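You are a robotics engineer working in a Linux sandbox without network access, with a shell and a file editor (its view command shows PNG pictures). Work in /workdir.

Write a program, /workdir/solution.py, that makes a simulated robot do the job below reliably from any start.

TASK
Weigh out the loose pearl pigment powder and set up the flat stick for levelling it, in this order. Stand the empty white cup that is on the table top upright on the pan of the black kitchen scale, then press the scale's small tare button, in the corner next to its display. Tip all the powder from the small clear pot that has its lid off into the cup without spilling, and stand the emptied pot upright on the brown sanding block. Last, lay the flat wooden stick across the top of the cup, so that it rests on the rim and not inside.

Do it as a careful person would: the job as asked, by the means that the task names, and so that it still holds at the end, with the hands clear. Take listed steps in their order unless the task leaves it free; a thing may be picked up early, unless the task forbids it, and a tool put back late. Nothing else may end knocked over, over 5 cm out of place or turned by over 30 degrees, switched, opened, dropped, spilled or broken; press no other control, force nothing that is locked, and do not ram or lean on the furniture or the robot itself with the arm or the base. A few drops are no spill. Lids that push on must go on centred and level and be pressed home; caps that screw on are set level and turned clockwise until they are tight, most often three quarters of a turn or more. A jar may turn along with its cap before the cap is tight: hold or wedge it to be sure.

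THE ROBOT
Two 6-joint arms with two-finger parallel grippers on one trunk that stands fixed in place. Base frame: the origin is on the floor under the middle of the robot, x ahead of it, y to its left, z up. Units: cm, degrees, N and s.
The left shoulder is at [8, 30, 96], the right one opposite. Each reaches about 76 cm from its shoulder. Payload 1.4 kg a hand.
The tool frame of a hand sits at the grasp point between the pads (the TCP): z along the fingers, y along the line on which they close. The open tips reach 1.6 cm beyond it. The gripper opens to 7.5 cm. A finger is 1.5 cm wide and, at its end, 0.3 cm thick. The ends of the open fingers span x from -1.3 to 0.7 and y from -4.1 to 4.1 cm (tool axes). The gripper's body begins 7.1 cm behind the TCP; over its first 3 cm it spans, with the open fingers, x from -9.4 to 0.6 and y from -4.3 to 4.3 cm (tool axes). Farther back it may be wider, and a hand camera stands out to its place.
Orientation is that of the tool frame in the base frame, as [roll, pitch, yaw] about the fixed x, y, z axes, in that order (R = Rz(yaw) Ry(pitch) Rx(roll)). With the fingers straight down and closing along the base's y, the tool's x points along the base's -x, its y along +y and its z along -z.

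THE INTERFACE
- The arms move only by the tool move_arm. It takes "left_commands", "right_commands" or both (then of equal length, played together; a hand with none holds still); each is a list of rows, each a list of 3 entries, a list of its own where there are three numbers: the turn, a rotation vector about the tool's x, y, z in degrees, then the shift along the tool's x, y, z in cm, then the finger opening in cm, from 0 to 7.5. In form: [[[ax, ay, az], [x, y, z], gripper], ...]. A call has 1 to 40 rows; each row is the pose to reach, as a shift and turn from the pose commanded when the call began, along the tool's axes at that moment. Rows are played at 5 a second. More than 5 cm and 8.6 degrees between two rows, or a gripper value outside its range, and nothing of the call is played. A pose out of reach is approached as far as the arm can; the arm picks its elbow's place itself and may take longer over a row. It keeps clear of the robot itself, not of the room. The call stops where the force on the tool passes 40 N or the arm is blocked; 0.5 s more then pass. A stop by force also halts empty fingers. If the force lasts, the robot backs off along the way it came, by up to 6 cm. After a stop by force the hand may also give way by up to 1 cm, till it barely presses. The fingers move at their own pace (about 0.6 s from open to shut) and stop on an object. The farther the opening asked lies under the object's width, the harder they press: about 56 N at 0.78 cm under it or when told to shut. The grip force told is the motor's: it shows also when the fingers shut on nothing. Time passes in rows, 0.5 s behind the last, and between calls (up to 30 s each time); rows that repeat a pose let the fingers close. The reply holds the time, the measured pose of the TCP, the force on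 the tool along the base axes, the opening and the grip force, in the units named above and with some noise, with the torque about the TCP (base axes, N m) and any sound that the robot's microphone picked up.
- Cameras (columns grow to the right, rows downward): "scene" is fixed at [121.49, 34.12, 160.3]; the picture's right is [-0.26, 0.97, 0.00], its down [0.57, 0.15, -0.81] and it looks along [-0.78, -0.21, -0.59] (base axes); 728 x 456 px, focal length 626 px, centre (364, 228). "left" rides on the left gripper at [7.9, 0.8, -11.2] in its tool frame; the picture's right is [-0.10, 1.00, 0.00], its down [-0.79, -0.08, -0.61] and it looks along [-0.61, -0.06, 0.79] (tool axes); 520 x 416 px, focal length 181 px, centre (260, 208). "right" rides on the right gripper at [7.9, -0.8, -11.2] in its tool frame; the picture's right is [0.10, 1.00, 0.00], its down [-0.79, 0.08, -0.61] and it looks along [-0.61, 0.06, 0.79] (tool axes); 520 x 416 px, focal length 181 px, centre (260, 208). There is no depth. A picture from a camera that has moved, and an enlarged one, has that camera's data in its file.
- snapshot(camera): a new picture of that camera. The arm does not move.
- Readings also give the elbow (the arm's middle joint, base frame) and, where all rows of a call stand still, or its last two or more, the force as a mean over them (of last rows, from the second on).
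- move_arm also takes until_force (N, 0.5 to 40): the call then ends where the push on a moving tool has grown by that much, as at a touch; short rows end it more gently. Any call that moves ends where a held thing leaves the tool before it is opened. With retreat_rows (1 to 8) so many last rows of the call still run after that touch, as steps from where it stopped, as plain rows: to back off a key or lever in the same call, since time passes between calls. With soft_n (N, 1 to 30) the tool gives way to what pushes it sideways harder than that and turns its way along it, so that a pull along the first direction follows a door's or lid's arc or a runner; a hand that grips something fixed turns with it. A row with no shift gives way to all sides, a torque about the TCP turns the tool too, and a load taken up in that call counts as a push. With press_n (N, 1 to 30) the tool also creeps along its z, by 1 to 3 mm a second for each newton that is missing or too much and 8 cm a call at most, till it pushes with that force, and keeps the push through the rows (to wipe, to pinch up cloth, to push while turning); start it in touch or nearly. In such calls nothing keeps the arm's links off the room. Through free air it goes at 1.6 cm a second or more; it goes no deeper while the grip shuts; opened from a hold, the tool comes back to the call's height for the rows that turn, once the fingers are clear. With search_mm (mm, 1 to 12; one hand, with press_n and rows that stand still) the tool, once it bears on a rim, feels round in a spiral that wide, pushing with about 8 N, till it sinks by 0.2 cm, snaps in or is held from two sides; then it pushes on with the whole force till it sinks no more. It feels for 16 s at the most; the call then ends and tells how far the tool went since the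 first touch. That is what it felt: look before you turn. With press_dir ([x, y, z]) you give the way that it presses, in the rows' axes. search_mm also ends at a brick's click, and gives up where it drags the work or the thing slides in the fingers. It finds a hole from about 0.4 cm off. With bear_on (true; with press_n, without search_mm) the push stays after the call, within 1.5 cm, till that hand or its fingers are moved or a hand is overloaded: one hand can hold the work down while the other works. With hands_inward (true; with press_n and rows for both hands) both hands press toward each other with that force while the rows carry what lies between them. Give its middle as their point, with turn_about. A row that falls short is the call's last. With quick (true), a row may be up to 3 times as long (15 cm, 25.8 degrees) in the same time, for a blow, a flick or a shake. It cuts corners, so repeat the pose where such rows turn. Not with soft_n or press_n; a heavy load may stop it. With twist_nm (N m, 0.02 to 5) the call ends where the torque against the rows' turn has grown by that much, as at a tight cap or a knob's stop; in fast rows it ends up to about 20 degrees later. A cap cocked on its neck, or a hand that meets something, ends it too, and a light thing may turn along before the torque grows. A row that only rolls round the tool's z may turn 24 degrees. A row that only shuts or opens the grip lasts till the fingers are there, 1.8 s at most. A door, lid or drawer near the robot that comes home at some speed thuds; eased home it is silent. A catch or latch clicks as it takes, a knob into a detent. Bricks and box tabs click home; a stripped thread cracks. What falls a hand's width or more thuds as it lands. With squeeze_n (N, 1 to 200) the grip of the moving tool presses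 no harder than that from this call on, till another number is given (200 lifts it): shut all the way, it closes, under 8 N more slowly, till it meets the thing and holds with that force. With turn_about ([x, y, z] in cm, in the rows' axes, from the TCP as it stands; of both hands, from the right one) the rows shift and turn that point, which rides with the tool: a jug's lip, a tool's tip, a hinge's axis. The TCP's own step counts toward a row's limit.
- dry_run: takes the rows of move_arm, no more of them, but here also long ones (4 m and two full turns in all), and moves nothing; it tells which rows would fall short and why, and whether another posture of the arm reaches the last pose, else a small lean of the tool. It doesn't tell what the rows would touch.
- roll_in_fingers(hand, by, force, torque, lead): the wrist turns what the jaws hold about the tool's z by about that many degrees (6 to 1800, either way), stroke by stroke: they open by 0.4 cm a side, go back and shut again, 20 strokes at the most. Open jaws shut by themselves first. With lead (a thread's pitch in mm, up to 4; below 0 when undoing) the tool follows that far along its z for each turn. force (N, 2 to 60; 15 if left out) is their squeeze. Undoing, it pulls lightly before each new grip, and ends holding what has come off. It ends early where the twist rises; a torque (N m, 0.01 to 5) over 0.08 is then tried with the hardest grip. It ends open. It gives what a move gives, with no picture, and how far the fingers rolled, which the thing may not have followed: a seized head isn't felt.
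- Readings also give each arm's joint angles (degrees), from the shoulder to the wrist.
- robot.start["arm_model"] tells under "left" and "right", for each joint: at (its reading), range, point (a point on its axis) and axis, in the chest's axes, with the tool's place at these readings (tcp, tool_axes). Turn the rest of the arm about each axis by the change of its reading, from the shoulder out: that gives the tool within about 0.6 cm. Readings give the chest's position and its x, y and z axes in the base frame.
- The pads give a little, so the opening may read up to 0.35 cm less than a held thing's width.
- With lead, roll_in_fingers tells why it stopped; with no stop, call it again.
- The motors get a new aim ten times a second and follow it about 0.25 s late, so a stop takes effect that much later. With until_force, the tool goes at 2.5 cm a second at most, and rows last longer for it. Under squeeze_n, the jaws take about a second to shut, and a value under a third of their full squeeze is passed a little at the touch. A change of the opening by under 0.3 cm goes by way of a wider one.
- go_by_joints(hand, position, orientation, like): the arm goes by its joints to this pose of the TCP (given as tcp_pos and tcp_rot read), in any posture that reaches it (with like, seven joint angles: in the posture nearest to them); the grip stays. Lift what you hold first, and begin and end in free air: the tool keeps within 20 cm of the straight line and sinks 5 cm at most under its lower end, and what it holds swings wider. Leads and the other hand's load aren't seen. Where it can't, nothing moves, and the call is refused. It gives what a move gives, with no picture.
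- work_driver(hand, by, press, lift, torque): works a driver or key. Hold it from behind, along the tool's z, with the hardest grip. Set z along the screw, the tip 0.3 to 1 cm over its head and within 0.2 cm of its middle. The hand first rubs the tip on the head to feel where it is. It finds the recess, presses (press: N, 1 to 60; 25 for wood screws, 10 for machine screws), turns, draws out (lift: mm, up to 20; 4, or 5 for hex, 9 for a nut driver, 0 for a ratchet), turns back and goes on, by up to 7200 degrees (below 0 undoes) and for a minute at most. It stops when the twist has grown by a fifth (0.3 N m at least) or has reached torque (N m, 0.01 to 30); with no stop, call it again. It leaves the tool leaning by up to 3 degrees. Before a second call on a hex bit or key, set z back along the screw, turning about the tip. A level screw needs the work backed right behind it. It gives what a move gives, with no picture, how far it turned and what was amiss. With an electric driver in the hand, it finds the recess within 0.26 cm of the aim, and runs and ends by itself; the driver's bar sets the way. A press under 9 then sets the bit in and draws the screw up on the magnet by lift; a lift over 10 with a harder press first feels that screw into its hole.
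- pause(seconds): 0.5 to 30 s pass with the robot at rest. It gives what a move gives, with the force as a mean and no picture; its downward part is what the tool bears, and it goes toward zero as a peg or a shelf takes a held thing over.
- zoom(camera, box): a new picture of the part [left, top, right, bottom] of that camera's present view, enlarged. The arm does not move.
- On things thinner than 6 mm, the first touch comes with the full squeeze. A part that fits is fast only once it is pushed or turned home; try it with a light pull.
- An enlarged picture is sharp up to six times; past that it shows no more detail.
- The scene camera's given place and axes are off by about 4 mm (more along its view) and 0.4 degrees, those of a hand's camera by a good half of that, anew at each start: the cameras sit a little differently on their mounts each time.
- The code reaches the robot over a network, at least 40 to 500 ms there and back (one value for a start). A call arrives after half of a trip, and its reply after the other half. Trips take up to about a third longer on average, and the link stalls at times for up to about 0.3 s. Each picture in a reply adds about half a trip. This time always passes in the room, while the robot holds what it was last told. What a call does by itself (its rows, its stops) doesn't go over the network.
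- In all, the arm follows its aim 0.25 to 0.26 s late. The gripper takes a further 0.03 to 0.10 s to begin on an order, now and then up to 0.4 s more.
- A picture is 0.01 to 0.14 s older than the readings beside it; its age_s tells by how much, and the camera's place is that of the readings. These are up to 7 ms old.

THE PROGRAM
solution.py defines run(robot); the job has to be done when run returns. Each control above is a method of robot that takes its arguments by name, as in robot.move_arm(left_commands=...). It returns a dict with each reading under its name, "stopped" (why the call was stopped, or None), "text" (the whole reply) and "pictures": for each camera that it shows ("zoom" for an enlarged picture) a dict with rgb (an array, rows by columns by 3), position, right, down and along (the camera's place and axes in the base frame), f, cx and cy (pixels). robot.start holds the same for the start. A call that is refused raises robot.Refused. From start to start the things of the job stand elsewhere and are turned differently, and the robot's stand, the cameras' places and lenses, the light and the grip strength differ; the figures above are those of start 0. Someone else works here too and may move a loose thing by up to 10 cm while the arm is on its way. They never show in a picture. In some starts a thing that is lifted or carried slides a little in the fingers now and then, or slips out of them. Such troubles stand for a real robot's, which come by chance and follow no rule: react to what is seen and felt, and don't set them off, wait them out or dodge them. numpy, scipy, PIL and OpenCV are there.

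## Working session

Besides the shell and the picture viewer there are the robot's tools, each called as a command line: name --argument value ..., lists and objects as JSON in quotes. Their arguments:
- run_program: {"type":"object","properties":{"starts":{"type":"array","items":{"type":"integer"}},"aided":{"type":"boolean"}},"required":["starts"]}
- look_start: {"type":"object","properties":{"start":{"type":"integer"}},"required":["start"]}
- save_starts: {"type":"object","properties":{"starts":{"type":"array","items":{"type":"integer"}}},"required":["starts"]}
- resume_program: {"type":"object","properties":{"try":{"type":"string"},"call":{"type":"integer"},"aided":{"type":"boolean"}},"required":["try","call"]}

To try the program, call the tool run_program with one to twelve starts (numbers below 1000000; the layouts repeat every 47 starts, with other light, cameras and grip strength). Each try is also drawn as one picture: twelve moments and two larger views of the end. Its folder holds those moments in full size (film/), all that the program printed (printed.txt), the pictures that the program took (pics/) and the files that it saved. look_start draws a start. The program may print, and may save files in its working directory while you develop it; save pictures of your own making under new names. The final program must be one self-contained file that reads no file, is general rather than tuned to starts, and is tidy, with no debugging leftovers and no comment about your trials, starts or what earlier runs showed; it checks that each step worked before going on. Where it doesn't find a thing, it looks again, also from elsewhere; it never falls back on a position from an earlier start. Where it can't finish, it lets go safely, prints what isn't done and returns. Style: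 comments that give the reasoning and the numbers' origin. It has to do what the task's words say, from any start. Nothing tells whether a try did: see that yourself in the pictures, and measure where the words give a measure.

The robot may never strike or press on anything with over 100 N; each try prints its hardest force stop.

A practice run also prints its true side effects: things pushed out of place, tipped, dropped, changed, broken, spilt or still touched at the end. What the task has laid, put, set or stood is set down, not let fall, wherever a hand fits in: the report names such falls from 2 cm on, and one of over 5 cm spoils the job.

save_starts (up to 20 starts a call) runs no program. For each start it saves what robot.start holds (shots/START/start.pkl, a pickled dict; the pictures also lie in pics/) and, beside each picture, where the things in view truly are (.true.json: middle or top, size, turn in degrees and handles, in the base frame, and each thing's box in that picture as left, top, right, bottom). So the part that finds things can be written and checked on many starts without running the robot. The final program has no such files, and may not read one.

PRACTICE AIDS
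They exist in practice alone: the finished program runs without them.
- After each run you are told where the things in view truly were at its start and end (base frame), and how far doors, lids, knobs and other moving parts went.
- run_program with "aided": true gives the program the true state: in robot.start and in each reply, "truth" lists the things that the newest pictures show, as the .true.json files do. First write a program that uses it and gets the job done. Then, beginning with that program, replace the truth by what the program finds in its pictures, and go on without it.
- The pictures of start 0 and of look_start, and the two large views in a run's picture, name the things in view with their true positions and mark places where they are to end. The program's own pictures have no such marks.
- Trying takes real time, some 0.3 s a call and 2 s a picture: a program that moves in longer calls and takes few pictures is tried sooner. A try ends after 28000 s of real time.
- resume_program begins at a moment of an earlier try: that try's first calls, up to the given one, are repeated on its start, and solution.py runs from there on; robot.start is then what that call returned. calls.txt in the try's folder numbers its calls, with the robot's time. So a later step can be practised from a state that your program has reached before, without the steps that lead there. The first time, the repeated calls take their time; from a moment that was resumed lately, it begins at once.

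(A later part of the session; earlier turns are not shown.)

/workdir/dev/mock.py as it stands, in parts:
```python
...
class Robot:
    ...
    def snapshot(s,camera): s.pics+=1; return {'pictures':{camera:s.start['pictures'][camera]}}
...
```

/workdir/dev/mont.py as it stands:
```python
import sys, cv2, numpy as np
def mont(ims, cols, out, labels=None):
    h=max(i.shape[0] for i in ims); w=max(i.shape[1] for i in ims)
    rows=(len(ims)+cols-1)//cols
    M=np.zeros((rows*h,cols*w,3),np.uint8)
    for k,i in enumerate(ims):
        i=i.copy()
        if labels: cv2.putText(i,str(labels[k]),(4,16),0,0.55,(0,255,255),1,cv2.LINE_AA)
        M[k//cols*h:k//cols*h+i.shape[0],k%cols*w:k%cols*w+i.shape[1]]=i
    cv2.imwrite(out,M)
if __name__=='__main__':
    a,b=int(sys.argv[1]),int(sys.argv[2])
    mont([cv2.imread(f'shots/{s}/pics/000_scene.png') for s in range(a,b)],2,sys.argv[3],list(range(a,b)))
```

View /workdir/dev/m0.png

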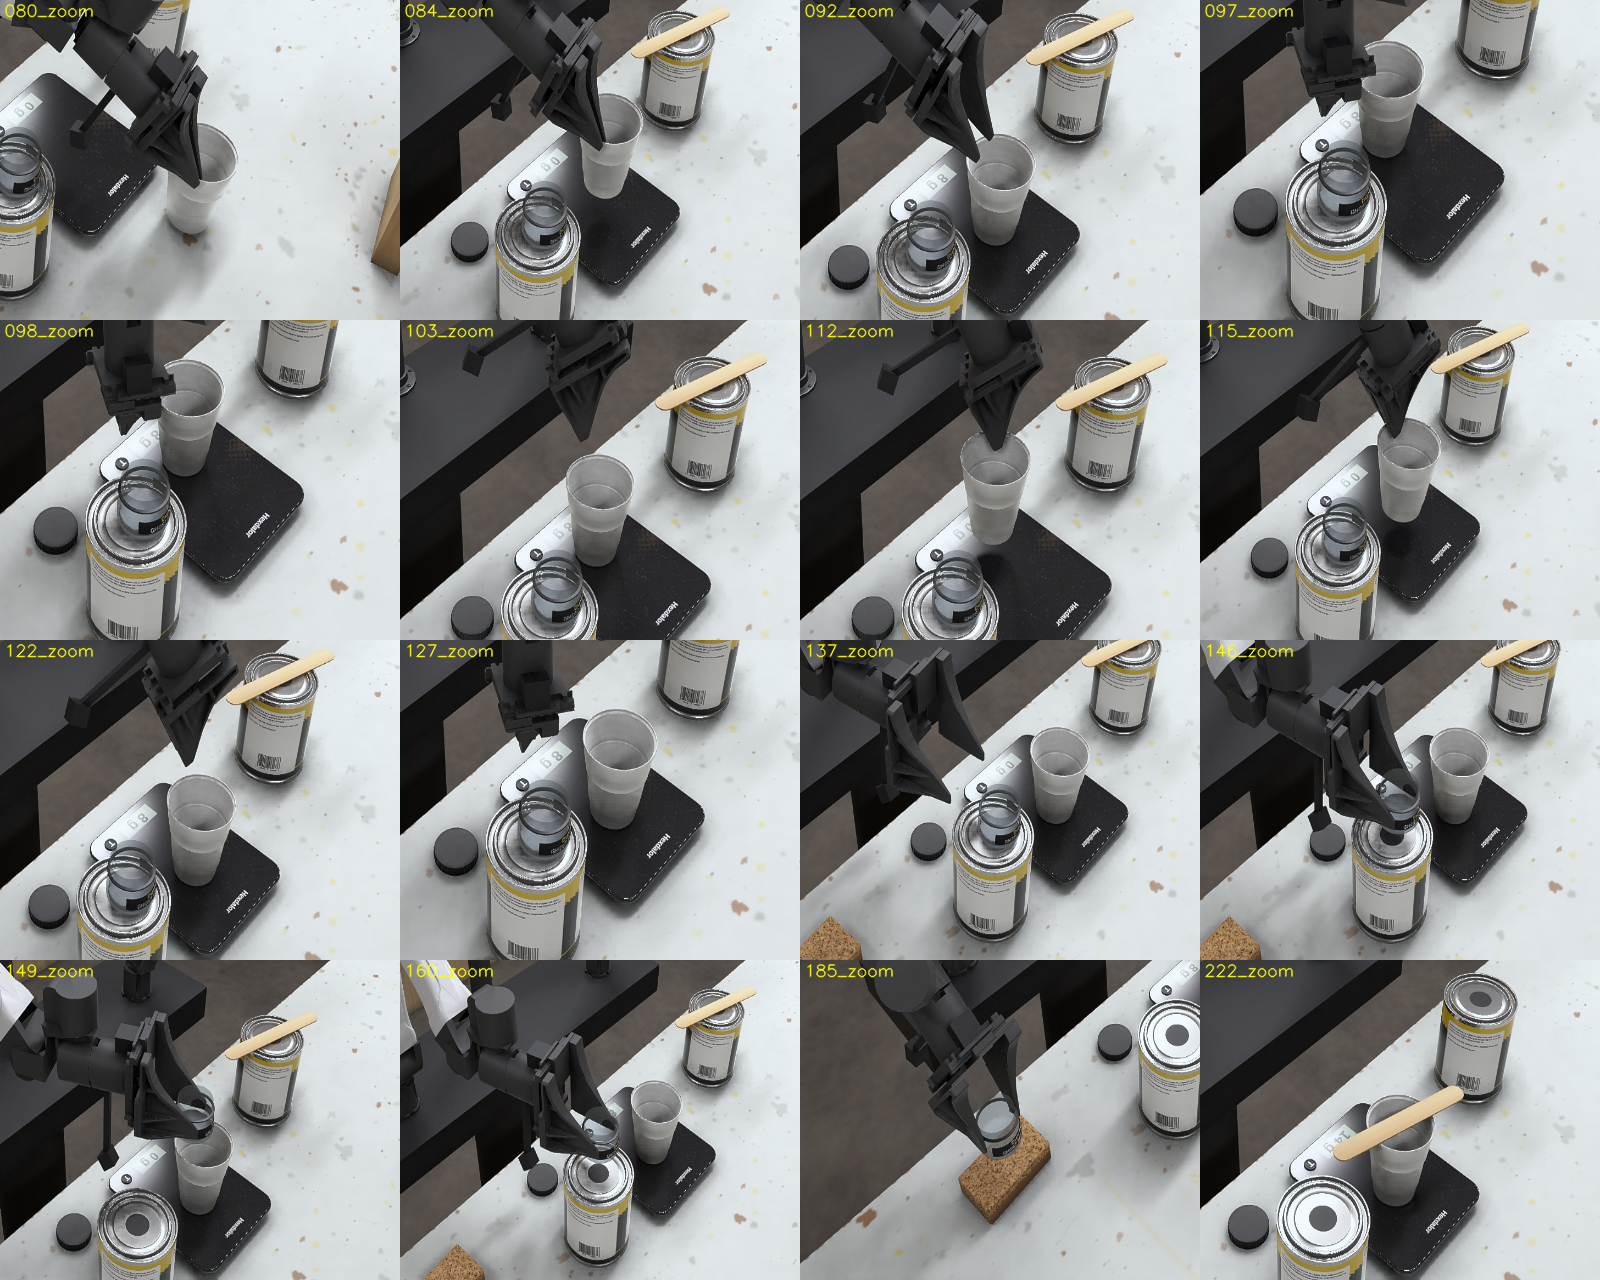

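```bash
cd /workdir && cat runs/067_start212/pics/091_right.json; echo; sed -n 62,84p runs/067_start212/calls.txt; ls runs/067_start212 runs/067_start212/film; cat dev/parts/20_arm* | sed -n 1,260p
```

```text
{"position": [38.76, -13.17, 103.36], "right": [-0.1746, 0.9828, 0.0599], "down": [-0.1718, -0.0904, 0.981], "along": [0.9695, 0.161, 0.1846], "f": 181.1, "cx": 260.0, "cy": 208.0, "age_s": 0.035}
62 186.6 s snapshot
63 187.4 s zoom
64 190.2 s move_arm
65 192.2 s move_arm
66 193.7 s move_arm
67 196.2 s move_arm
68 198.8 s move_arm
69 199.2 s snapshot
70 199.7 s zoom
71 203.9 s move_arm
72 209.6 s move_arm
73 209.9 s snapshot
74 210.8 s zoom
75 212.8 s zoom
76 225.4 s move_arm
77 230.0 s move_arm
78 230.3 s snapshot
79 231.2 s zoom
80 234.0 s move_arm
81 235.7 s move_arm
82 236.0 s snapshot
83 236.6 s zoom
84 240.7 s move_arm
runs/067_start212:
calls.txt
film
film.png
pics
printed.txt
solution.py

runs/067_start212/film:
00_0s.png
01_25s.png
02_58s.png
03_78s.png
04_111s.png
05_135s.png
06_171s.png
07_210s.png
08_276s.png
09_337s.png
10_419s.png
11_491s.png


# -------------------------------------------------------------------------------------------------------- arms

JOINTS = [0, 1, 3, 4, 5, 6]  # of the seven angles in a reading, the third never changes
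# Friction keeps each joint about this many degrees behind its command; the loaded shoulder and elbow the most.
SLACK = np.array([0.25, 0.55, 0.45, 0.25, 0.3, 0.3])
DAMPING = np.array([0.05, 0.2, 0.2, 0.05, 0.03, 0.03])  # cm of error that is rather left than a joint moved 1 degree
MOST_ROWS = 40  # in one call


def hand_balls(gap):
    """The hand as balls (x, y, z, radius) in the tool frame, after the robot's description.

    The fingers are wedges that grow from their tips at z = 1.6 to the body at z = -7.1. Behind them come the
    body, the wrist, and the stalk that carries the camera on the +x side.
    """
    balls = []
    for z, back, thick in [(1.3, -0.6, 0.5), (0.5, -1.2, 0.6), (-0.5, -2.0, 0.9), (-2, -3.2, 1.6),
                           (-3.8, -5.3, 2.4), (-5.8, -9.2, 3.0)]:
        r = thick / 2
        for x in np.linspace(0.7 - r, back + r, int((0.7 - back) / (1.6 * r + 0.3)) + 1):
            balls += [(x, side * (gap / 2 + r), z, r) for side in (-1, 1)]
    balls += [(x, y, -8.4, 1.7) for x in (-0.9, -4.4, -7.9) for y in (-3, 0, 3)]
    balls += [(-4.4, 0, z, 3.1) for z in (-11, -14, -17)]
    balls += [(x, 0, -12.2, 1.0) for x in (0, 2, 4, 6)]
    balls += [(8.6, y, -12.1, 1.8) for y in (-0.8, 0.8)]
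    return np.array(balls)


class Arm:
    """One arm. `q` stands for its six joint readings; poses are true ones, with the calibration applied."""

    def __init__(self, robot, side):
        self.robot, self.side, self.reply = robot, side, robot.start
        self.out = 1 if side == "left" else -1
        self.grip, self.slack = 7.5, np.zeros(6)
        # Set by the calibration: the joints' zero errors, their give under load, and how the arm sits on the
        # trunk and the camera on the hand.
        self.offset, self.sag, self.footing, self.mount = np.zeros(6), np.zeros(6), np.eye(4), np.eye(4)
        self.rise = 0.0  # what is left of the height error, as seen at the place of work
        model, chest = robot.start["arm_model"][side], np.array(robot.start["chest position"])
        self.low, self.high = np.array(model["range"])[JOINTS].T
        self.zero = np.array(model["at"])[JOINTS]
        self.points = np.array(model["point"])[JOINTS] + chest
        self.axes = np.array(model["axis"])[JOINTS]
        tool = pose(Rotation.from_matrix(np.transpose(model["tool_axes"])).as_matrix(), model["tcp"] + chest)
        # Restate the model for the posture in which all axes lie along the base's; `inverse` builds on that.
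        upright = np.array([0, 0, 0, 0, 90.0, 0])
        links = self.links(upright)
        self.tool = links[-1] @ tool
        self.points = np.array([apply(f, [p])[0] for f, p in zip(links, self.points)])
        self.axes = np.round([f[:3, :3] @ a for f, a in zip(links, self.axes)])
        self.zero = upright
        self.base = self.points[0]
        self.wrist = np.array([self.points[5, 0], self.base[1], self.points[4, 2]])

    def links(self, q):
        """How each link has moved from the model's posture."""
        frame, out = np.eye(4), []
        for j, (point, axis) in enumerate(zip(self.points, self.axes)):
            rotation = turn(np.multiply.outer(q[..., j] - self.zero[j], axis))
            frame = frame @ pose(rotation, point - rotation @ point)
            out.append(frame)
        return out

    def forward(self, q):
        """The tool's pose as the robot reads it."""
        return self.links(q)[-1] @ self.tool

    def inverse(self, frame):
        """(Joint angles for a pose as read, how far the arm is short of its full stretch).

        The first joint swings an upright plane, the next three bend in it (complex numbers here), and the
        last two turn the hand about the wrist point.
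        """
        hand = frame @ np.linalg.inv(self.tool)
        wrist = apply(hand, [self.wrist])[..., 0, :] - self.base
        swing = bearing(wrist)
        lean, yaw, roll = Rotation.from_matrix(about(2, -swing) @ hand[..., :3, :3]).as_euler("YXZ").T
        chain = np.diff(np.vstack([self.points[:4], self.wrist]), axis=0)
        foot, upper, fore, last = chain[:, 2] + 1j * chain[:, 0]
        w = wrist[..., 2] + 1j * np.hypot(wrist[..., 0], wrist[..., 1]) - foot - last * np.exp(1j * lean)
        cosine = (abs(w) ** 2 - abs(upper) ** 2 - abs(fore) ** 2) / (2 * abs(upper * fore))
        elbow = np.arccos(np.clip(cosine, -1, 1)) - np.angle(fore / upper)
        shoulder = np.angle(w / (upper + fore * np.exp(1j * elbow)))
        q = np.degrees(np.stack([np.radians(swing) * self.axes[0, 2], shoulder, elbow, lean - shoulder - elbow,
                                 yaw * self.axes[4, 0], roll * self.axes[5, 2]], -1))
        q[..., 3] = wrap(q[..., 3])
        return q + self.zero, abs(upper) + abs(fore) - abs(w)

    def levers(self, q):
        """The lever of the hand's weight about each joint; a soft joint gives in proportion to it."""
        links = self.links(q)
        centre = apply(links[-1] @ self.tool, [(-4.4, 0, -10)])[..., 0, :]  # middle of the gripper's body
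        return np.stack([(np.cross(centre - apply(f, [p])[..., 0, :], -UP) * (f[..., :3, :3] @ a)).sum(-1)
                         for f, p, a in zip(links, self.points, self.axes)], -1)

    def true_pose(self, q):
        return shifted(self.footing @ self.forward(q + self.offset + self.sag * self.levers(q)), self.rise * UP)

    def true_angles(self, frames):
        """As `inverse`, for true poses."""
        return self.inverse(np.linalg.inv(self.footing) @ shifted(frames, -self.rise * UP))

    def readings_for(self, frames):
        q = self.true_angles(frames)[0] - self.offset
        return q - self.sag * self.levers(q)

    def ease(self, frames):
        """Room left to the reach, in cm. 3 degrees to a joint's end count as 1 cm, after a margin of 2."""
        q, spare = self.true_angles(frames)
        q = q - self.offset
        return np.minimum(spare, (np.minimum(q - self.low, self.high - q).min(-1) - 2) / 3)

    def balls(self, frames, gap):
        """Hand, forearm (8 cm thick) and wrist motors at these tool poses, as (centres, radii)."""
        links = self.footing @ self.links(self.true_angles(frames)[0])
        elbow, knuckle = self.points[2], self.points[3]
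        hand = hand_balls(gap)
        parts = [apply(frames, hand[:, :3]),
                 apply(links[2], np.linspace(elbow, knuckle, 5)),
                 apply(links[3], [self.points[4] + (-1.5, 0, 0), self.points[4] + (-0.5, 0, -4.5)])]
        return np.concatenate(parts, -2), np.r_[hand[:, 3], [4.0] * 5, 3.7, 3.7]

    def body(self):
        """The whole arm as it stands, as balls (x, y, z, radius) a little larger than life, to mask it."""
        centres, radii = self.balls(self.now, self.gap)
        elbow, knuckle = centres[-7], centres[-3]
        limbs = np.concatenate([np.linspace(self.base, elbow, 10), np.linspace(elbow, knuckle, 10)])
        return np.c_[np.concatenate([centres, limbs]), np.r_[radii + 0.35, [5.0] * 20]]

    @property
    def q(self):
        """The angles come rounded to 0.1 degrees, so they are reckoned from the finer reading of the tool."""
        rotation = Rotation.from_euler("xyz", self.reply[self.side + "_tcp_rot"], degrees=True).as_matrix()
        fine = self.inverse(pose(rotation, self.reply[self.side + "_tcp_pos"]))[0]
        rounded = np.array(self.reply[self.side + "_joint angles"])[JOINTS]
        return fine if abs(fine - rounded).max() < 0.3 else rounded

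    @property
    def now(self):
        return self.true_pose(self.q)

    @property
    def gap(self):
        return self.reply[self.side + "_finger_gap"]

    def rows(self, joints):
        """The present aim and the poses to command for these joint readings, each led by the friction's slack."""
        here = self.q
        rows = [self.forward(here + self.slack)]
        for goal in joints:
            # Near full stretch a short step of the hand whips the elbow round, which sets a soft arm swinging.
            pace = np.interp(min(here[2], goal[2]), [40, 75], [1.5, 8])
            for q in np.linspace(here, goal, int(abs(goal[2] - here[2]) / pace) + 2)[1:]:
                self.slack = np.clip(self.slack + q - here, -SLACK, SLACK)
                rows.extend(line(rows[-1], self.forward(q + self.slack), 2.7))  # 8.1 degrees; 8.6 are allowed
                here = q
        return np.array(rows)

    def follow(self, frames):
        return play({self: self.readings_for(np.asarray(frames))})

    def go(self, *goals, step=1.0, within=None):
        """Along straight lines through these poses at `step` cm a row, to `within` cm of the last if given."""
        done = self.follow(np.concatenate([line(a, b, step) for a, b in zip((self.now,) + goals, goals)]))
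        return done and (within is None or self.settle(goals[-1], within))

    def nearer(self, goal):
        """Joint readings that all but reach a pose close by, with little work for the shoulder and the elbow.

        Near full stretch the exact ones bend the elbow far for a few millimetres, and the hand lands a centimetre
        off. So this is a damped least-squares step, in which a degree of the tool's turn counts as a millimetre.
        """
        q, now = self.q, self.now
        frames = np.concatenate([self.true_pose(q + np.eye(6)), [goal]])
        changes = np.c_[frames[:, :3, 3] - now[:3, 3], 0.1 * turn_of(frames @ np.linalg.inv(now))]
        slopes, lag = changes[:6], changes[6]
        return q + np.linalg.solve(slopes @ slopes.T + np.diag(DAMPING ** 2), slopes @ lag)

    def settle(self, goal, within):
        """Make up for what the tool has come to rest off its goal; True if it is then `within` and 3 mm of it.

        Each try adds to the command. Friction swallows under 2 cm in all, so a hand that has hardly sunk after
        so much is bearing on something, and is relieved.
        """
        lags = [(goal - self.now)[:3, 3]]
        while len(lags) <= 4 and np.linalg.norm(lags[-1]) > within:
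            note("  settle", -lags[-1], turn_of(np.linalg.inv(goal) @ self.now), self.q, self.reply[self.side + "_wrist_force"])
            if not play({self: np.linspace(self.q, self.nearer(goal), 6)[1:]}):
                return False
            lags.append((goal - self.now)[:3, 3])
            if sum(lags)[2] < -2 and lags[-1][2] < min(-within, 0.7 * lags[0][2]):
                note("  settled", -lags[-1], "RELIEVED")
                self.go(shifted(self.now, -sum(lags[1:])))
                break
        note("  settled", -lags[-1])
        return np.linalg.norm((goal - self.now)[:3, 3]) < within + 0.3

    def fingers(self, opening, rows, squeeze=200, steps=1):
        """Move the fingers in `steps` rows and wait `rows` more for them. A squeeze of 200 N means no limit."""
        openings = list(np.linspace(self.gap, opening, steps + 1)[1:].clip(0, 7.5)) + [opening] * rows
        self.grip = opening
        commands = [[[0, 0, 0], [0, 0, 0], float(g)] for g in openings]
        self.reply = self.robot.move_arm(**{self.side + "_commands": commands}, squeeze_n=squeeze)

    def polar(self, swing, distance, height, pitch, yaw, roll):
        """A tool pose given round the arm's base."""
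        place = self.base + distance * heading(swing)
        place[2] = height
        return pose(pointing(swing + yaw, pitch, roll), place)


def play(moves):
    """Play joint readings on one arm or on both; False if the robot stopped short."""
    rows = {arm: arm.rows(joints) for arm, joints in moves.items()}
    count = max(len(r) for r in rows.values())
    for k in range(1, count, MOST_ROWS):
        commands = {}
        for arm, r in rows.items():
            poses = r[np.minimum(np.arange(k - 1, min(k + MOST_ROWS, count)), len(r) - 1)]
            commands[arm.side + "_commands"] = [[turn_of(s).tolist(), s[:3, 3].tolist(), float(arm.grip)]
                                                for s in np.linalg.inv(poses[0]) @ poses[1:]]
        reply = arm.robot.move_arm(**commands)
        for arm in moves:
            arm.reply = reply
            arm.slack = arm.slack * (not reply["stopped"])  # after a stop the command is the measured pose
        if reply["stopped"]:
            note("stopped", reply["stopped"])
            return False
    return True
```

```bash
cd /workdir && grep -n "def route" -A60 solution.py; grep -n "def plan_press" -A28 solution.py; cat dev/build.sh dev/final.sh
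```

```text
1139:def route(arm, goal, things):
1140-    """Joint readings that take the empty hand to a pose: directly if that is clear, else by two waypoints.
1141-
1142-    A moving arm trails and cuts corners, so it keeps 3.5 cm off things, except where it begins or ends nearer.
1143-    """
1144-    start, end = arm.q, arm.readings_for(goal)
1145-    random = np.random.default_rng(0)
1146-    thirds, t = np.linspace(start, end, 4), np.linspace(0, 1, 13)[1:, None]
1147-    ends = clearance(*arm.balls(arm.true_pose(np.array([start, end])), arm.grip), things)
1148-    options = []
1149-    for spread in (0, 8, 16, 30):  # degrees by which the waypoints may stray
1150-        keys = np.repeat(thirds[None], 120 if spread else 1, 0)
1151-        vias = (keys[:, 1:3] + spread * random.normal(size=(len(keys), 2, 6))).clip(arm.low + 4, arm.high - 4)
1152-        vias[..., 2] = vias[..., 2].clip(min(50, start[2], end[2]))  # no needless stretching of the elbow
1153-        keys[:, 1:3] = vias
1154-        ways = (keys[:, :-1, None] + t * np.diff(keys, axis=1)[:, :, None]).reshape(len(keys), -1, 6)
1155-        frames = arm.true_pose(ways.reshape(-1, 6))
1156-        clear = clearance(*arm.balls(frames, arm.grip), things).reshape(len(keys), -1)
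1157-        apart = cdist(frames[:, :3, 3], [arm.now[:3, 3], goal[:3, 3]])
1158-        wanted = (ends + 0.15 * apart).min(1).clip(max=3.5).reshape(len(keys), -1)
1159-        lack = (wanted - clear).clip(0).max(1)
1160-        cost = 100 * lack + np.linalg.norm(np.diff(keys, axis=1), axis=2).sum(1) / 3
1161-        options += zip(cost, lack, clear.min(1), ways)
1162-        _, lack, least, way = min(options, key=lambda option: option[0])
1163-        if lack < 0.3:
1164-            break
1165-    if least < min(0.8, ends.min() - 0.2):
1166-        raise Trouble("there is no clear way for the %s arm" % arm.side)
1167-    # Ease into the end and wait there, so that the arm is still for the picture that follows.
1168-    return np.vstack([thinned(arm, way[:-2]), way[-3] + np.outer([0.4, 0.7, 0.9, 1, 1, 1], way[-1] - way[-3])])
1169-
1170-
1171-class Grip:
1172-    """One manner of holding a thing, in its variants.
1173-
1174-    `ways` are tool poses in the thing's frame, from the hold back to a stand-off; `cost` ranks them. `opening`
1175-    is that of the approach, and `held` the span of finger gaps that mean the thing is between the pads. Squeezes
1176-    of 20 and 25 N hold a few grams very firmly and spare the thin plastic. All but one set the thing down upright.
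1177-    """
1178-
1179-    def __init__(self, use):
1180-        self.upright = use != "pot left lying"
1181-        back = np.array([0, 1.5, 3, 4.5])[:, None]
1182-        if use == "cup":
1183-            # At 8.8 cm it is wider than the hand opens, so its wall is pinched just under the rim, with the
1184-            # fingers rolled to the wall's slope. A steep hand is best, but only a flat one reaches far. The
1185-            # fingertip's square corner dips in so far that the rim cuts it in a chord of 4.2 cm, centred on the
1186-            # pinch, as a longer chord tilts the cup. But it dips 1.4 cm at least, since a stretched arm's height
1187-            # is 0.5 cm in doubt, and it goes no more than 0.8 cm past the cup's middle, or 0 if reach is short.
1188-            side, pitch, past = grid([-1, 1], np.arange(30, 83, 2.5), [0.8, 0]).T
1189-            axes = about(0, -side * 6) @ pointing(0 * pitch, pitch)
1190-            ahead, deep, _ = 2.1 * heading(180 - 2 * pitch).T
1191-            corner = np.c_[np.minimum(ahead, past), side * 3.95, 9.5 - deep.clip(1.4)]
1192-            holds, away = pose(axes, corner - axes @ (0.7, 0, 1.6)), back * (-0.4, 0, 1)
1193-            self.cost, self.opening, self.squeeze, self.held = pitch / 4 - 3 * past, 3.0, 20, (0.1, 1.8)
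1194-        elif use == "pour":
1195-            # Level and low on the pot: a roll of the wrist then tips it, and the fingers are far from its mouth.
1196-            pitch = np.array([90.0, 82, 75])
1197-            holds = pose(pointing(0 * pitch, pitch), (-0.4, 0, 1.8))
1198-            away = np.array([(0, 0, 0), (-2, 0, 0.5), (-4, 0, 1.5), (-6, 0, 3)])
1199-            self.cost, self.opening, self.squeeze, self.held = 0 * pitch, 7.5, 25, (4.3, 6.0)
1319:def plan_press(arms, button, things):
1320-    """(Arm, tool poses from the touch upward) that set the shut fingertips steeply on the button."""
1321-    plans = []
1322-    for arm in arms:
1323-        aside, pitch = grid(np.arange(-90, 91, 10), np.arange(0, 46, 5)).T
1324-        axes = pointing(bearing(button - arm.base) + aside, pitch)
1325-        touches = pose(axes, button - axes @ (0.2, 0, 1.6))
1326-        ways = shifted(touches[:, None], np.outer([0, 1, 2.5, 4], UP))
1327-        cost = cost_of(arm, ways, 0.0, things, want=1.7, need=1.0) + abs(pitch - 10) / 10 + abs(aside) / 60
1328-        plans.append((cost.min(), arm, ways[cost.argmin()]))
1329-    return cheapest(plans, "no arm can reach the tare button")
1330-
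1331-
1332-def tipped(cup, tilt, side, yaw, height):
1333-    """(Poses of the pot tilted towards `side`, the lowest points of its lip), these `height` over the cup's rim."""
1334-    mouth, tall = 2.45, SIZES["pot"][2]
1335-    axes = about(2, yaw) @ turn(tilt[..., None] * heading(side + 90))
1336-    lip = (axes @ (mouth * heading(side) + tall * UP)[..., None])[..., 0]
1337-    # Powder leaves with some way on it, so the lip is 0.7 cm short of the cup's middle while it flows; upside
1338-    # down, the whole mouth is centred. Until the pot lies level, its foot too has to be over the rim.
1339-    short = np.interp(tilt, [110, 180], [0.7, mouth])
1340-    height = np.maximum(height, 1.8 + tall * np.cos(np.radians(tilt)))
1341-    spout = cup.top + height[..., None] * UP - short[..., None] * heading(yaw + side)
1342-    return pose(axes, spout - lip), spout
1343-
1344-
1345-def pour_costs(arm, hold, cup, things, cells):
1346-    """For each (tilt, side, yaw) of the pot: (the cost, the lip's best height), low but with the hand clear."""
1347-    cost, heights = np.full(len(cells), np.inf), np.zeros(len(cells))
cd /workdir; cat dev/parts/10_geo.py dev/note.py $(ls dev/parts/*.py | grep -v 10_geo) dev/hooks.py > solution.py; python3 -c "import ast;ast.parse(open('solution.py').read())"
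cd /workdir; cat dev/parts/*.py | grep -v '^ *note(' > solution.py; python3 -c "import ast;ast.parse(open('solution.py').read())"; wc -l solution.py; awk 'length>120{print FILENAME": "FNR": "length}' solution.py; python3 -m pyflakes solution.py 2>/dev/null
```

```bash
cd /workdir && cat > solution.py <<'EOF'
def run(robot):
    r = robot.snapshot(camera="scene")
    for side in ("left", "right"):
        print(side, r[side + "_tcp_pos"], r[side + "_tcp_rot"], r[side + "_joint angles"], r[side + "_finger_gap"])
    for t in r["truth"]:
        if "cup" in str(t) or "tare" in str(t):
            print(t)
EOF
```

```text
(no output)
```

resume_program --try "067_start212" --call 71 --aided true

```text
start 212: the program crashed; ended at 205 s after 1 calls; force stops 0; side effects: none; picture: runs/068_start212/film.png
truly, at the start (base frame, cm): mixing cup middle [69.9, -2.0, 94.7], turned -24.0 degrees; kitchen scale pan top [52.8, -6.6, 91.8], turned -90.0 degrees; kitchen scale tare button middle [42.4, -12.1, 91.9], slid to -0.0 (shut 0.0, open 0.2); pearl pigment pot middle [55.4, -22.9, 104.0], turned 116.0 degrees; sanding block middle [45.3, -47.0, 91.5], turned -85.0 degrees; stir stick middle [48.0, 18.4, 101.9], turned -105.0 degrees; lid middle [42.0, -23.6, 90.5], turned -90.0 degrees; gloss paint tin middle [48.0, 18.4, 95.9], turned -90.0 degrees; gloss paint tin middle [55.0, -23.6, 95.9], turned -90.0 degrees; kitchen scale middle [51.0, -6.6, 90.9], turned -90.0 degrees; mixing drawer middle [56.5, -51.8, 76.5], slid to 0.0 (shut 0.0, open 38.0); glove drawer middle [56.4, -0.5, 76.5], slid to 0.0 (shut 0.0, open 38.0); clamp drawer middle [56.5, 60.2, 76.5], slid to 0.0 (shut 0.0, open 38.0)
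truly, at the end (base frame, cm): mixing cup middle [52.8, -6.6, 96.5], turned -23.0 degrees; kitchen scale pan top [52.8, -6.6, 91.8], turned -90.0 degrees; kitchen scale tare button middle [42.4, -12.1, 91.9], slid to -0.0 (shut 0.0, open 0.2); pearl pigment pot middle [55.4, -22.9, 104.0], turned 116.0 degrees; sanding block middle [45.3, -47.0, 91.5], turned -85.0 degrees; stir stick middle [48.0, 18.4, 101.9], turned -105.0 degrees; kitchen scale middle [51.0, -6.6, 90.9], turned -90.0 degrees; gloss paint tin middle [55.0, -23.6, 95.9], turned -90.0 degrees; lid middle [42.0, -23.6, 90.5], turned -90.0 degrees; gloss paint tin middle [48.0, 18.4, 95.9], turned -90.0 degrees; glove drawer middle [56.4, -0.5, 76.5], slid to 0.0 (shut 0.0, open 38.0)
truly, parts that move: kitchen scale tare button slides from 0 (shut) to 2 (open) mm: -0 at the start, -0 to -0 on the way, -0 at the end; mixing drawer slides from 0 (shut) to 380 (open) mm: 0 at the start, 0 to 0 on the way, 0 at the end; glove drawer slides from 0 (shut) to 380 (open) mm: 0 at the start, 0 to 0 on the way, 0 at the end; clamp drawer slides from 0 (shut) to 380 (open) mm: 0 at the start, 0 to 0 on the way, 0 at the end
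Traceback (most recent call last):
  File "solution.py", line 4, in run
    print(side, r[side + "_tcp_pos"], r[side + "_tcp_rot"], r[side + "_joint angles"], r[side + "_finger_gap"])
                ~^^^^^^^^^^^^^^^^^^^
KeyError: 'left_tcp_pos'
```

resume_program --try "067_start212" --call 72 --aided true

```text
start 212: the program crashed; ended at 210 s after 1 calls; force stops 0; side effects: none; picture: runs/069_start212/film.png
truly, at the start (base frame, cm): mixing cup middle [69.9, -2.0, 94.7], turned -24.0 degrees; kitchen scale pan top [52.8, -6.6, 91.8], turned -90.0 degrees; kitchen scale tare button middle [42.4, -12.1, 91.9], slid to -0.0 (shut 0.0, open 0.2); pearl pigment pot middle [55.4, -22.9, 104.0], turned 116.0 degrees; sanding block middle [45.3, -47.0, 91.5], turned -85.0 degrees; stir stick middle [48.0, 18.4, 101.9], turned -105.0 degrees; lid middle [42.0, -23.6, 90.5], turned -90.0 degrees; gloss paint tin middle [48.0, 18.4, 95.9], turned -90.0 degrees; gloss paint tin middle [55.0, -23.6, 95.9], turned -90.0 degrees; kitchen scale middle [51.0, -6.6, 90.9], turned -90.0 degrees; mixing drawer middle [56.5, -51.8, 76.5], slid to 0.0 (shut 0.0, open 38.0); glove drawer middle [56.4, -0.5, 76.5], slid to 0.0 (shut 0.0, open 38.0); clamp drawer middle [56.5, 60.2, 76.5], slid to 0.0 (shut 0.0, open 38.0)
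truly, at the end (base frame, cm): mixing cup middle [47.4, -5.8, 96.5], turned -24.0 degrees; kitchen scale pan top [52.8, -6.6, 91.8], turned -90.0 degrees; kitchen scale tare button middle [42.4, -12.1, 91.9], slid to -0.0 (shut 0.0, open 0.2); pearl pigment pot middle [55.4, -22.9, 104.0], turned 116.0 degrees; sanding block middle [45.3, -47.0, 91.5], turned -85.0 degrees; stir stick middle [48.0, 18.4, 101.9], turned -105.0 degrees; kitchen scale middle [51.0, -6.6, 90.9], turned -90.0 degrees; lid middle [42.0, -23.6, 90.5], turned -90.0 degrees; gloss paint tin middle [55.0, -23.6, 95.9], turned -90.0 degrees; glove drawer middle [56.4, -0.5, 76.5], slid to 0.0 (shut 0.0, open 38.0); gloss paint tin middle [48.0, 18.4, 95.9], turned -90.0 degrees
truly, parts that move: kitchen scale tare button slides from 0 (shut) to 2 (open) mm: -0 at the start, -0 to -0 on the way, -0 at the end; mixing drawer slides from 0 (shut) to 380 (open) mm: 0 at the start, 0 to 0 on the way, 0 at the end; glove drawer slides from 0 (shut) to 380 (open) mm: 0 at the start, 0 to 0 on the way, 0 at the end; clamp drawer slides from 0 (shut) to 380 (open) mm: 0 at the start, 0 to 0 on the way, 0 at the end
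Traceback (most recent call last):
  File "solution.py", line 4, in run
    print(side, r[side + "_tcp_pos"], r[side + "_tcp_rot"], r[side + "_joint angles"], r[side + "_finger_gap"])
                ~^^^^^^^^^^^^^^^^^^^
KeyError: 'left_tcp_pos'
```

resume_program --try "067_start209" --call 74 --aided true

```text
start 209: the program crashed; ended at 202 s after 1 calls; force stops 0; side effects: none; picture: runs/070_start209/film.png
truly, at the start (base frame, cm): mixing cup middle [71.4, 19.4, 94.7], turned -47.0 degrees; kitchen scale pan top [57.8, 3.3, 91.8], turned -90.0 degrees; kitchen scale tare button middle [47.4, -2.2, 91.9], slid to -0.0 (shut 0.0, open 0.2); pearl pigment pot middle [61.7, -12.7, 104.0], turned 103.0 degrees; sanding block middle [51.6, -35.3, 91.5], turned 4.0 degrees; stir stick middle [53.0, 28.3, 101.9], turned -105.0 degrees; lid middle [47.0, -13.7, 90.5], turned -90.0 degrees; gloss paint tin middle [53.0, 28.3, 95.9], turned -90.0 degrees; gloss paint tin middle [60.0, -13.7, 95.9], turned -90.0 degrees; kitchen scale middle [56.0, 3.3, 90.9], turned -90.0 degrees; glove drawer middle [61.4, -5.5, 76.5], slid to 0.0 (shut 0.0, open 38.0); clamp drawer middle [61.5, 55.2, 76.5], slid to 0.0 (shut 0.0, open 38.0); mixing drawer middle [61.5, -56.8, 76.5], slid to 0.0 (shut 0.0, open 38.0)
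truly, at the end (base frame, cm): mixing cup middle [57.9, 3.2, 96.5], turned -50.0 degrees; kitchen scale pan top [57.8, 3.3, 91.8], turned -90.0 degrees; kitchen scale tare button middle [47.4, -2.2, 91.9], slid to -0.0 (shut 0.0, open 0.2); pearl pigment pot middle [61.7, -12.7, 104.0], turned 103.0 degrees; sanding block middle [51.6, -35.3, 91.5], turned 4.0 degrees; stir stick middle [53.0, 28.3, 101.9], turned -105.0 degrees; kitchen scale middle [56.0, 3.3, 90.9], turned -90.0 degrees; gloss paint tin middle [60.0, -13.7, 95.9], turned -90.0 degrees; gloss paint tin middle [53.0, 28.3, 95.9], turned -90.0 degrees; lid middle [47.0, -13.7, 90.5], turned -90.0 degrees; glove drawer middle [61.4, -5.5, 76.5], slid to 0.0 (shut 0.0, open 38.0)
truly, parts that move: kitchen scale tare button slides from 0 (shut) to 2 (open) mm: -0 at the start, -0 to -0 on the way, -0 at the end; glove drawer slides from 0 (shut) to 380 (open) mm: 0 at the start, 0 to 0 on the way, 0 at the end; clamp drawer slides from 0 (shut) to 380 (open) mm: 0 at the start, 0 to 0 on the way, 0 at the end; mixing drawer slides from 0 (shut) to 380 (open) mm: 0 at the start, 0 to 0 on the way, 0 at the end
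Traceback (most recent call last):
  File "solution.py", line 4, in run
    print(side, r[side + "_tcp_pos"], r[side + "_tcp_rot"], r[side + "_joint angles"], r[side + "_finger_gap"])
                ~^^^^^^^^^^^^^^^^^^^
KeyError: 'left_tcp_pos'
```

resume_program --try "067_start209" --call 75 --aided true

```text
start 209: the program crashed; ended at 208 s after 1 calls; force stops 0; side effects: none; picture: runs/071_start209/film.png
truly, at the start (base frame, cm): mixing cup middle [71.4, 19.4, 94.7], turned -47.0 degrees; kitchen scale pan top [57.8, 3.3, 91.8], turned -90.0 degrees; kitchen scale tare button middle [47.4, -2.2, 91.9], slid to -0.0 (shut 0.0, open 0.2); pearl pigment pot middle [61.7, -12.7, 104.0], turned 103.0 degrees; sanding block middle [51.6, -35.3, 91.5], turned 4.0 degrees; stir stick middle [53.0, 28.3, 101.9], turned -105.0 degrees; lid middle [47.0, -13.7, 90.5], turned -90.0 degrees; gloss paint tin middle [53.0, 28.3, 95.9], turned -90.0 degrees; gloss paint tin middle [60.0, -13.7, 95.9], turned -90.0 degrees; kitchen scale middle [56.0, 3.3, 90.9], turned -90.0 degrees; glove drawer middle [61.4, -5.5, 76.5], slid to 0.0 (shut 0.0, open 38.0); clamp drawer middle [61.5, 55.2, 76.5], slid to 0.0 (shut 0.0, open 38.0); mixing drawer middle [61.5, -56.8, 76.5], slid to 0.0 (shut 0.0, open 38.0)
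truly, at the end (base frame, cm): mixing cup middle [50.9, 3.4, 96.5], turned -50.0 degrees; kitchen scale pan top [57.8, 3.3, 91.8], turned -90.0 degrees; kitchen scale tare button middle [47.4, -2.2, 91.9], slid to -0.0 (shut 0.0, open 0.2); pearl pigment pot middle [61.7, -12.7, 104.0], turned 103.0 degrees; sanding block middle [51.6, -35.3, 91.5], turned 4.0 degrees; stir stick middle [53.0, 28.3, 101.9], turned -105.0 degrees; kitchen scale middle [56.0, 3.3, 90.9], turned -90.0 degrees; lid middle [47.0, -13.7, 90.5], turned -90.0 degrees; gloss paint tin middle [60.0, -13.7, 95.9], turned -90.0 degrees; gloss paint tin middle [53.0, 28.3, 95.9], turned -90.0 degrees
truly, parts that move: kitchen scale tare button slides from 0 (shut) to 2 (open) mm: -0 at the start, -0 to -0 on the way, -0 at the end; glove drawer slides from 0 (shut) to 380 (open) mm: 0 at the start, 0 to 0 on the way, 0 at the end; clamp drawer slides from 0 (shut) to 380 (open) mm: 0 at the start, 0 to 0 on the way, 0 at the end; mixing drawer slides from 0 (shut) to 380 (open) mm: 0 at the start, 0 to 0 on the way, 0 at the end
Traceback (most recent call last):
  File "solution.py", line 4, in run
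    print(side, r[side + "_tcp_pos"], r[side + "_tcp_rot"], r[side + "_joint angles"], r[side + "_finger_gap"])
                ~^^^^^^^^^^^^^^^^^^^
KeyError: 'left_tcp_pos'
```

```bash
cd /workdir && cp dev/solution_clean_v11.py solution.py && cmp solution.py runs/067_start212/solution.py && echo restored
```

```text
restored
```

```bash
cd /workdir && cmp solution.py dev/solution_clean_v11.py && echo "clean file in place"; cat runs/067_start212/pics/096_right.json; echo; cat runs/067_start209/pics/092_left.json; echo; cat runs/067_start209/pics/097_left.json; echo; cat dev/hooks.py | head -60; cat dev/load.py; ls shots | tr '\n' ' '; ls runs/069_start212 runs/069_start212/film runs/071_start209/film
```

```text
clean file in place
{"position": [34.32, -7.17, 107.14], "right": [0.4982, 0.8655, -0.0523], "down": [0.5973, -0.2988, 0.7444], "along": [0.6286, -0.402, -0.6657], "f": 181.1, "cx": 260.0, "cy": 208.0, "age_s": 0.046}
{"position": [41.28, -0.73, 105.82], "right": [-0.4379, 0.8973, -0.0548], "down": [-0.1105, 0.0068, 0.9939], "along": [0.8921, 0.4413, 0.0962], "f": 181.1, "cx": 260.0, "cy": 208.0, "age_s": 0.113}
{"position": [38.35, 6.02, 105.11], "right": [0.7093, 0.7019, 0.0647], "down": [0.2488, -0.3351, 0.9087], "along": [0.6595, -0.6285, -0.4124], "f": 181.1, "cx": 260.0, "cy": 208.0, "age_s": 0.106}


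import pickle, zlib, traceback, time
class Spy:
    KIND = {'mixing cup':'cup','pearl pigment pot':'pot','gloss paint tin':'tin','sanding block':'block','stir stick':'stick','kitchen scale':'scale','lid':'lid'}
    def __init__(self, robot):
        self.robot, self.start, self.truth, self.n, self.clock, self.Refused = robot, robot.start, {}, 0, 0, robot.Refused
        self.read(robot.start)
    def read(self, reply):
        self.clock = reply.get("clock", self.clock)
        if "heard" in reply["text"]: note("  ", reply["text"][reply["text"].index("heard"):][:80])
        for t in reply.get("truth") or []:
            k = self.KIND.get(t["name"])
            if not k or t["centre"][0] > 88: continue
            if k == "tin": k += "L" if t["centre"][1] > self.truth.get("scale", [[0, 10]])[0][1] else "R"
            new = (np.array(t["centre"]), t["foot_top_z"], t["yaw"], t["tilt"])
            if k in self.truth and k[:3] != "tin" and (np.linalg.norm(new[0] - self.truth[k][0]) > 0.15 or abs(new[3] - self.truth[k][3]) > 1):
                note("    TRUTH", k, *new)
            self.truth[k] = new
    def __getattr__(self, name):
        def call(**k):
            self.n += 1
            r = getattr(self.robot, name)(**k); self.read(r)
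            with open("rows.pkl", "ab") as f: pickle.dump((self.n, name, k, {a: b for a, b in r.items() if a != "pictures"}), f)
            return r
        return call
def hook():
    seek, in_hand, look = Eyes.seek, Eyes.in_hand, Eyes.look
    count = [0]
    def dump(self, what, name, views, args):
        count[0] += 1
        if what == "seek" and count[0] <= 16 and name != "pot": return count[0]
        spy = self.robot; t = self.things.get(name)
        V = [(v.rgb, v.frame, v.lens, np.float16(v.depth)) for v in views]
        open("look%03d.pkl" % count[0], "wb").write(zlib.compress(pickle.dumps((what, name, V, args, {n: (x.kind, x.frame) for n, x in self.things.items()}, spy.truth)), 1))
        return count[0]
    def err(self, name, t):
        T = self.robot.truth.get(name)
        return (t.foot + t.top) / 2 - T[0] if T and t else ""
    def seek2(self, name, views, *a, **k):
        r = seek(self, name, views, *a, **k)
        note("     #%d call %d t=%.0f err" % (dump(self, "seek", name, views, a), self.robot.n, self.robot.clock), err(self, name, self.things.get(name)))
        return r
    def look2(self, name, views):
        old = self.things[name].frame
        r = look(self, name, views)
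        note("     #%d call %d t=%.0f %s err" % (dump(self, "seek", name, views, (old[:3, 3], 12, old)), self.robot.n, self.robot.clock, r), err(self, name, self.things.get(name)))
        return r
    Eyes.look = look2
    def in_hand2(self, name, expected, tool, views):
        r = in_hand(self, name, expected, tool, views)
        note("     #%d call %d t=%.0f err" % (dump(self, "hand", name, views, (expected, r and r.frame, tool)), self.robot.n, self.robot.clock), err(self, name, r), "expected err", err(self, name, Thing(name, expected)))
        return r
    Eyes.seek, Eyes.in_hand = seek2, in_hand2
hook()
_run = run
def run(robot):
    try:
        _run(Spy(robot))
    except Exception:
import glob,pickle,json,sys,time
sys.path.insert(0,'/workdir/dev')
from mont import mont
def note(*a): pass
for f in sorted(glob.glob('/workdir/dev/parts/*.py')):
    if '90_' not in f: exec(compile(open(f).read(),f,'exec'))
np.set_printoptions(linewidth=220, suppress=True, precision=2)
KIND={'mixing cup':'cup','pearl pigment pot':'pot','gloss paint tin':'tin','sanding block':'block','stir stick':'stick','kitchen scale':'scale','lid':'lid'}
def probe(d):
    pics,q=pickle.load(open(d+'/views.pkl','rb')); P=[p for _,p,_ in pics]
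    return mosaic([P[0],P[2],P[1],P[3]]),P[4:]
def u8(c): return np.ascontiguousarray(np.uint8((c*220).clip(0,255))[...,::-1])
def truth(s):
    T={}
    for c in ['scene']:
        for t in json.load(open(f'/workdir/shots/{s}/pics/000_{c}.true.json'))['things']:
            k=KIND.get(t['name'])
            if k and k not in('tin','lid'): T[k]=(np.array(t['centre'][:2]+t['foot_top_z'][:1]),0. if k=='scale' else t['yaw'])
    f=T['scale'][0]
    T['tinL']=(f+[-3,25,0],0); T['tinR']=(f+[4,-17,0],0); T['lid']=(f+[-9,-17,0],0)
    return T
def draw(im,v,t,col=(0,0,255)):
    e,pp=looks(t.kind,((v.eye-t.foot)@t.frame[:3,:3])[None]); e=e.reshape(-1,2,3)
    for a,b in v.project(apply(t.frame,e.reshape(-1,3)))[0].reshape(-1,2,2):
        m=a+(b-a)*.25; n=a+(b-a)*.75
        if abs(m).max()<5000: cv2.line(im,tuple((m*16).astype(int).tolist()),tuple((n*16).astype(int).tolist()),col,1,cv2.LINE_AA,4)
    return im
def world(s):
    T=truth(s); st=pickle.load(open(f'/workdir/shots/{s}/start.pkl','rb'))
    class R: start=st
    return [Arm(R,x) for x in('left','right')],{n:Thing(n[:3] if n.startswith('tin') else n,pose(about(2,y),f)) for n,(f,y) in T.items()}
0 1 10 1000 1001 1002 1003 1004 1005 1006 1007 1008 1009 1010 1011 1012 1013 1014 1015 1016 1017 1018 1019 1021 1022 1023 1024 1025 1027 1028 1029 1030 1031 1032 1033 1034 1035 1036 1037 1038 1039 1040 1041 1042 1043 1044 1045 1046 1047 1048 1049 1050 1051 1052 1053 1054 1055 1056 1057 1058 1059 1060 1061 1062 1063 1064 1065 1066 1067 1068 1069 1070 1071 1072 1074 1075 1076 1077 1078 1079 1080 1081 1082 1083 1084 1085 1086 1087 1088 1089 1090 1091 1092 1093 1094 1095 1096 1097 1098 1099 11 1100 1101 1102 12 13 14 15 16 17 173 18 19 2 20 21 22 23 24 25 26 27 28 29 3 30 31 32 33 34 35 36 37 38 4 40 41 42 43 44 45 46 47 48 49 5 50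 51 52 53 54 55 56 57 58 6 60 64 7 70 71 74 75 76 77 78 79 8 81 83 84 85 87 88 89 9 90 91 93 runs/069_start212:
calls.txt
film
film.png
pics
printed.txt
solution.py

runs/069_start212/film:
00_200s.png
01_200s.png
02_200s.png
03_210s.png
04_210s.png
05_210s.png
06_210s.png
07_210s.png
08_210s.png
09_210s.png
10_210s.png
11_210s.png

runs/071_start209/film:
00_197s.png
01_197s.png
02_197s.png
03_207s.png
04_207s.png
05_207s.png
06_207s.png
07_207s.png
08_207s.png
09_208s.png
10_208s.png
11_208s.png
```

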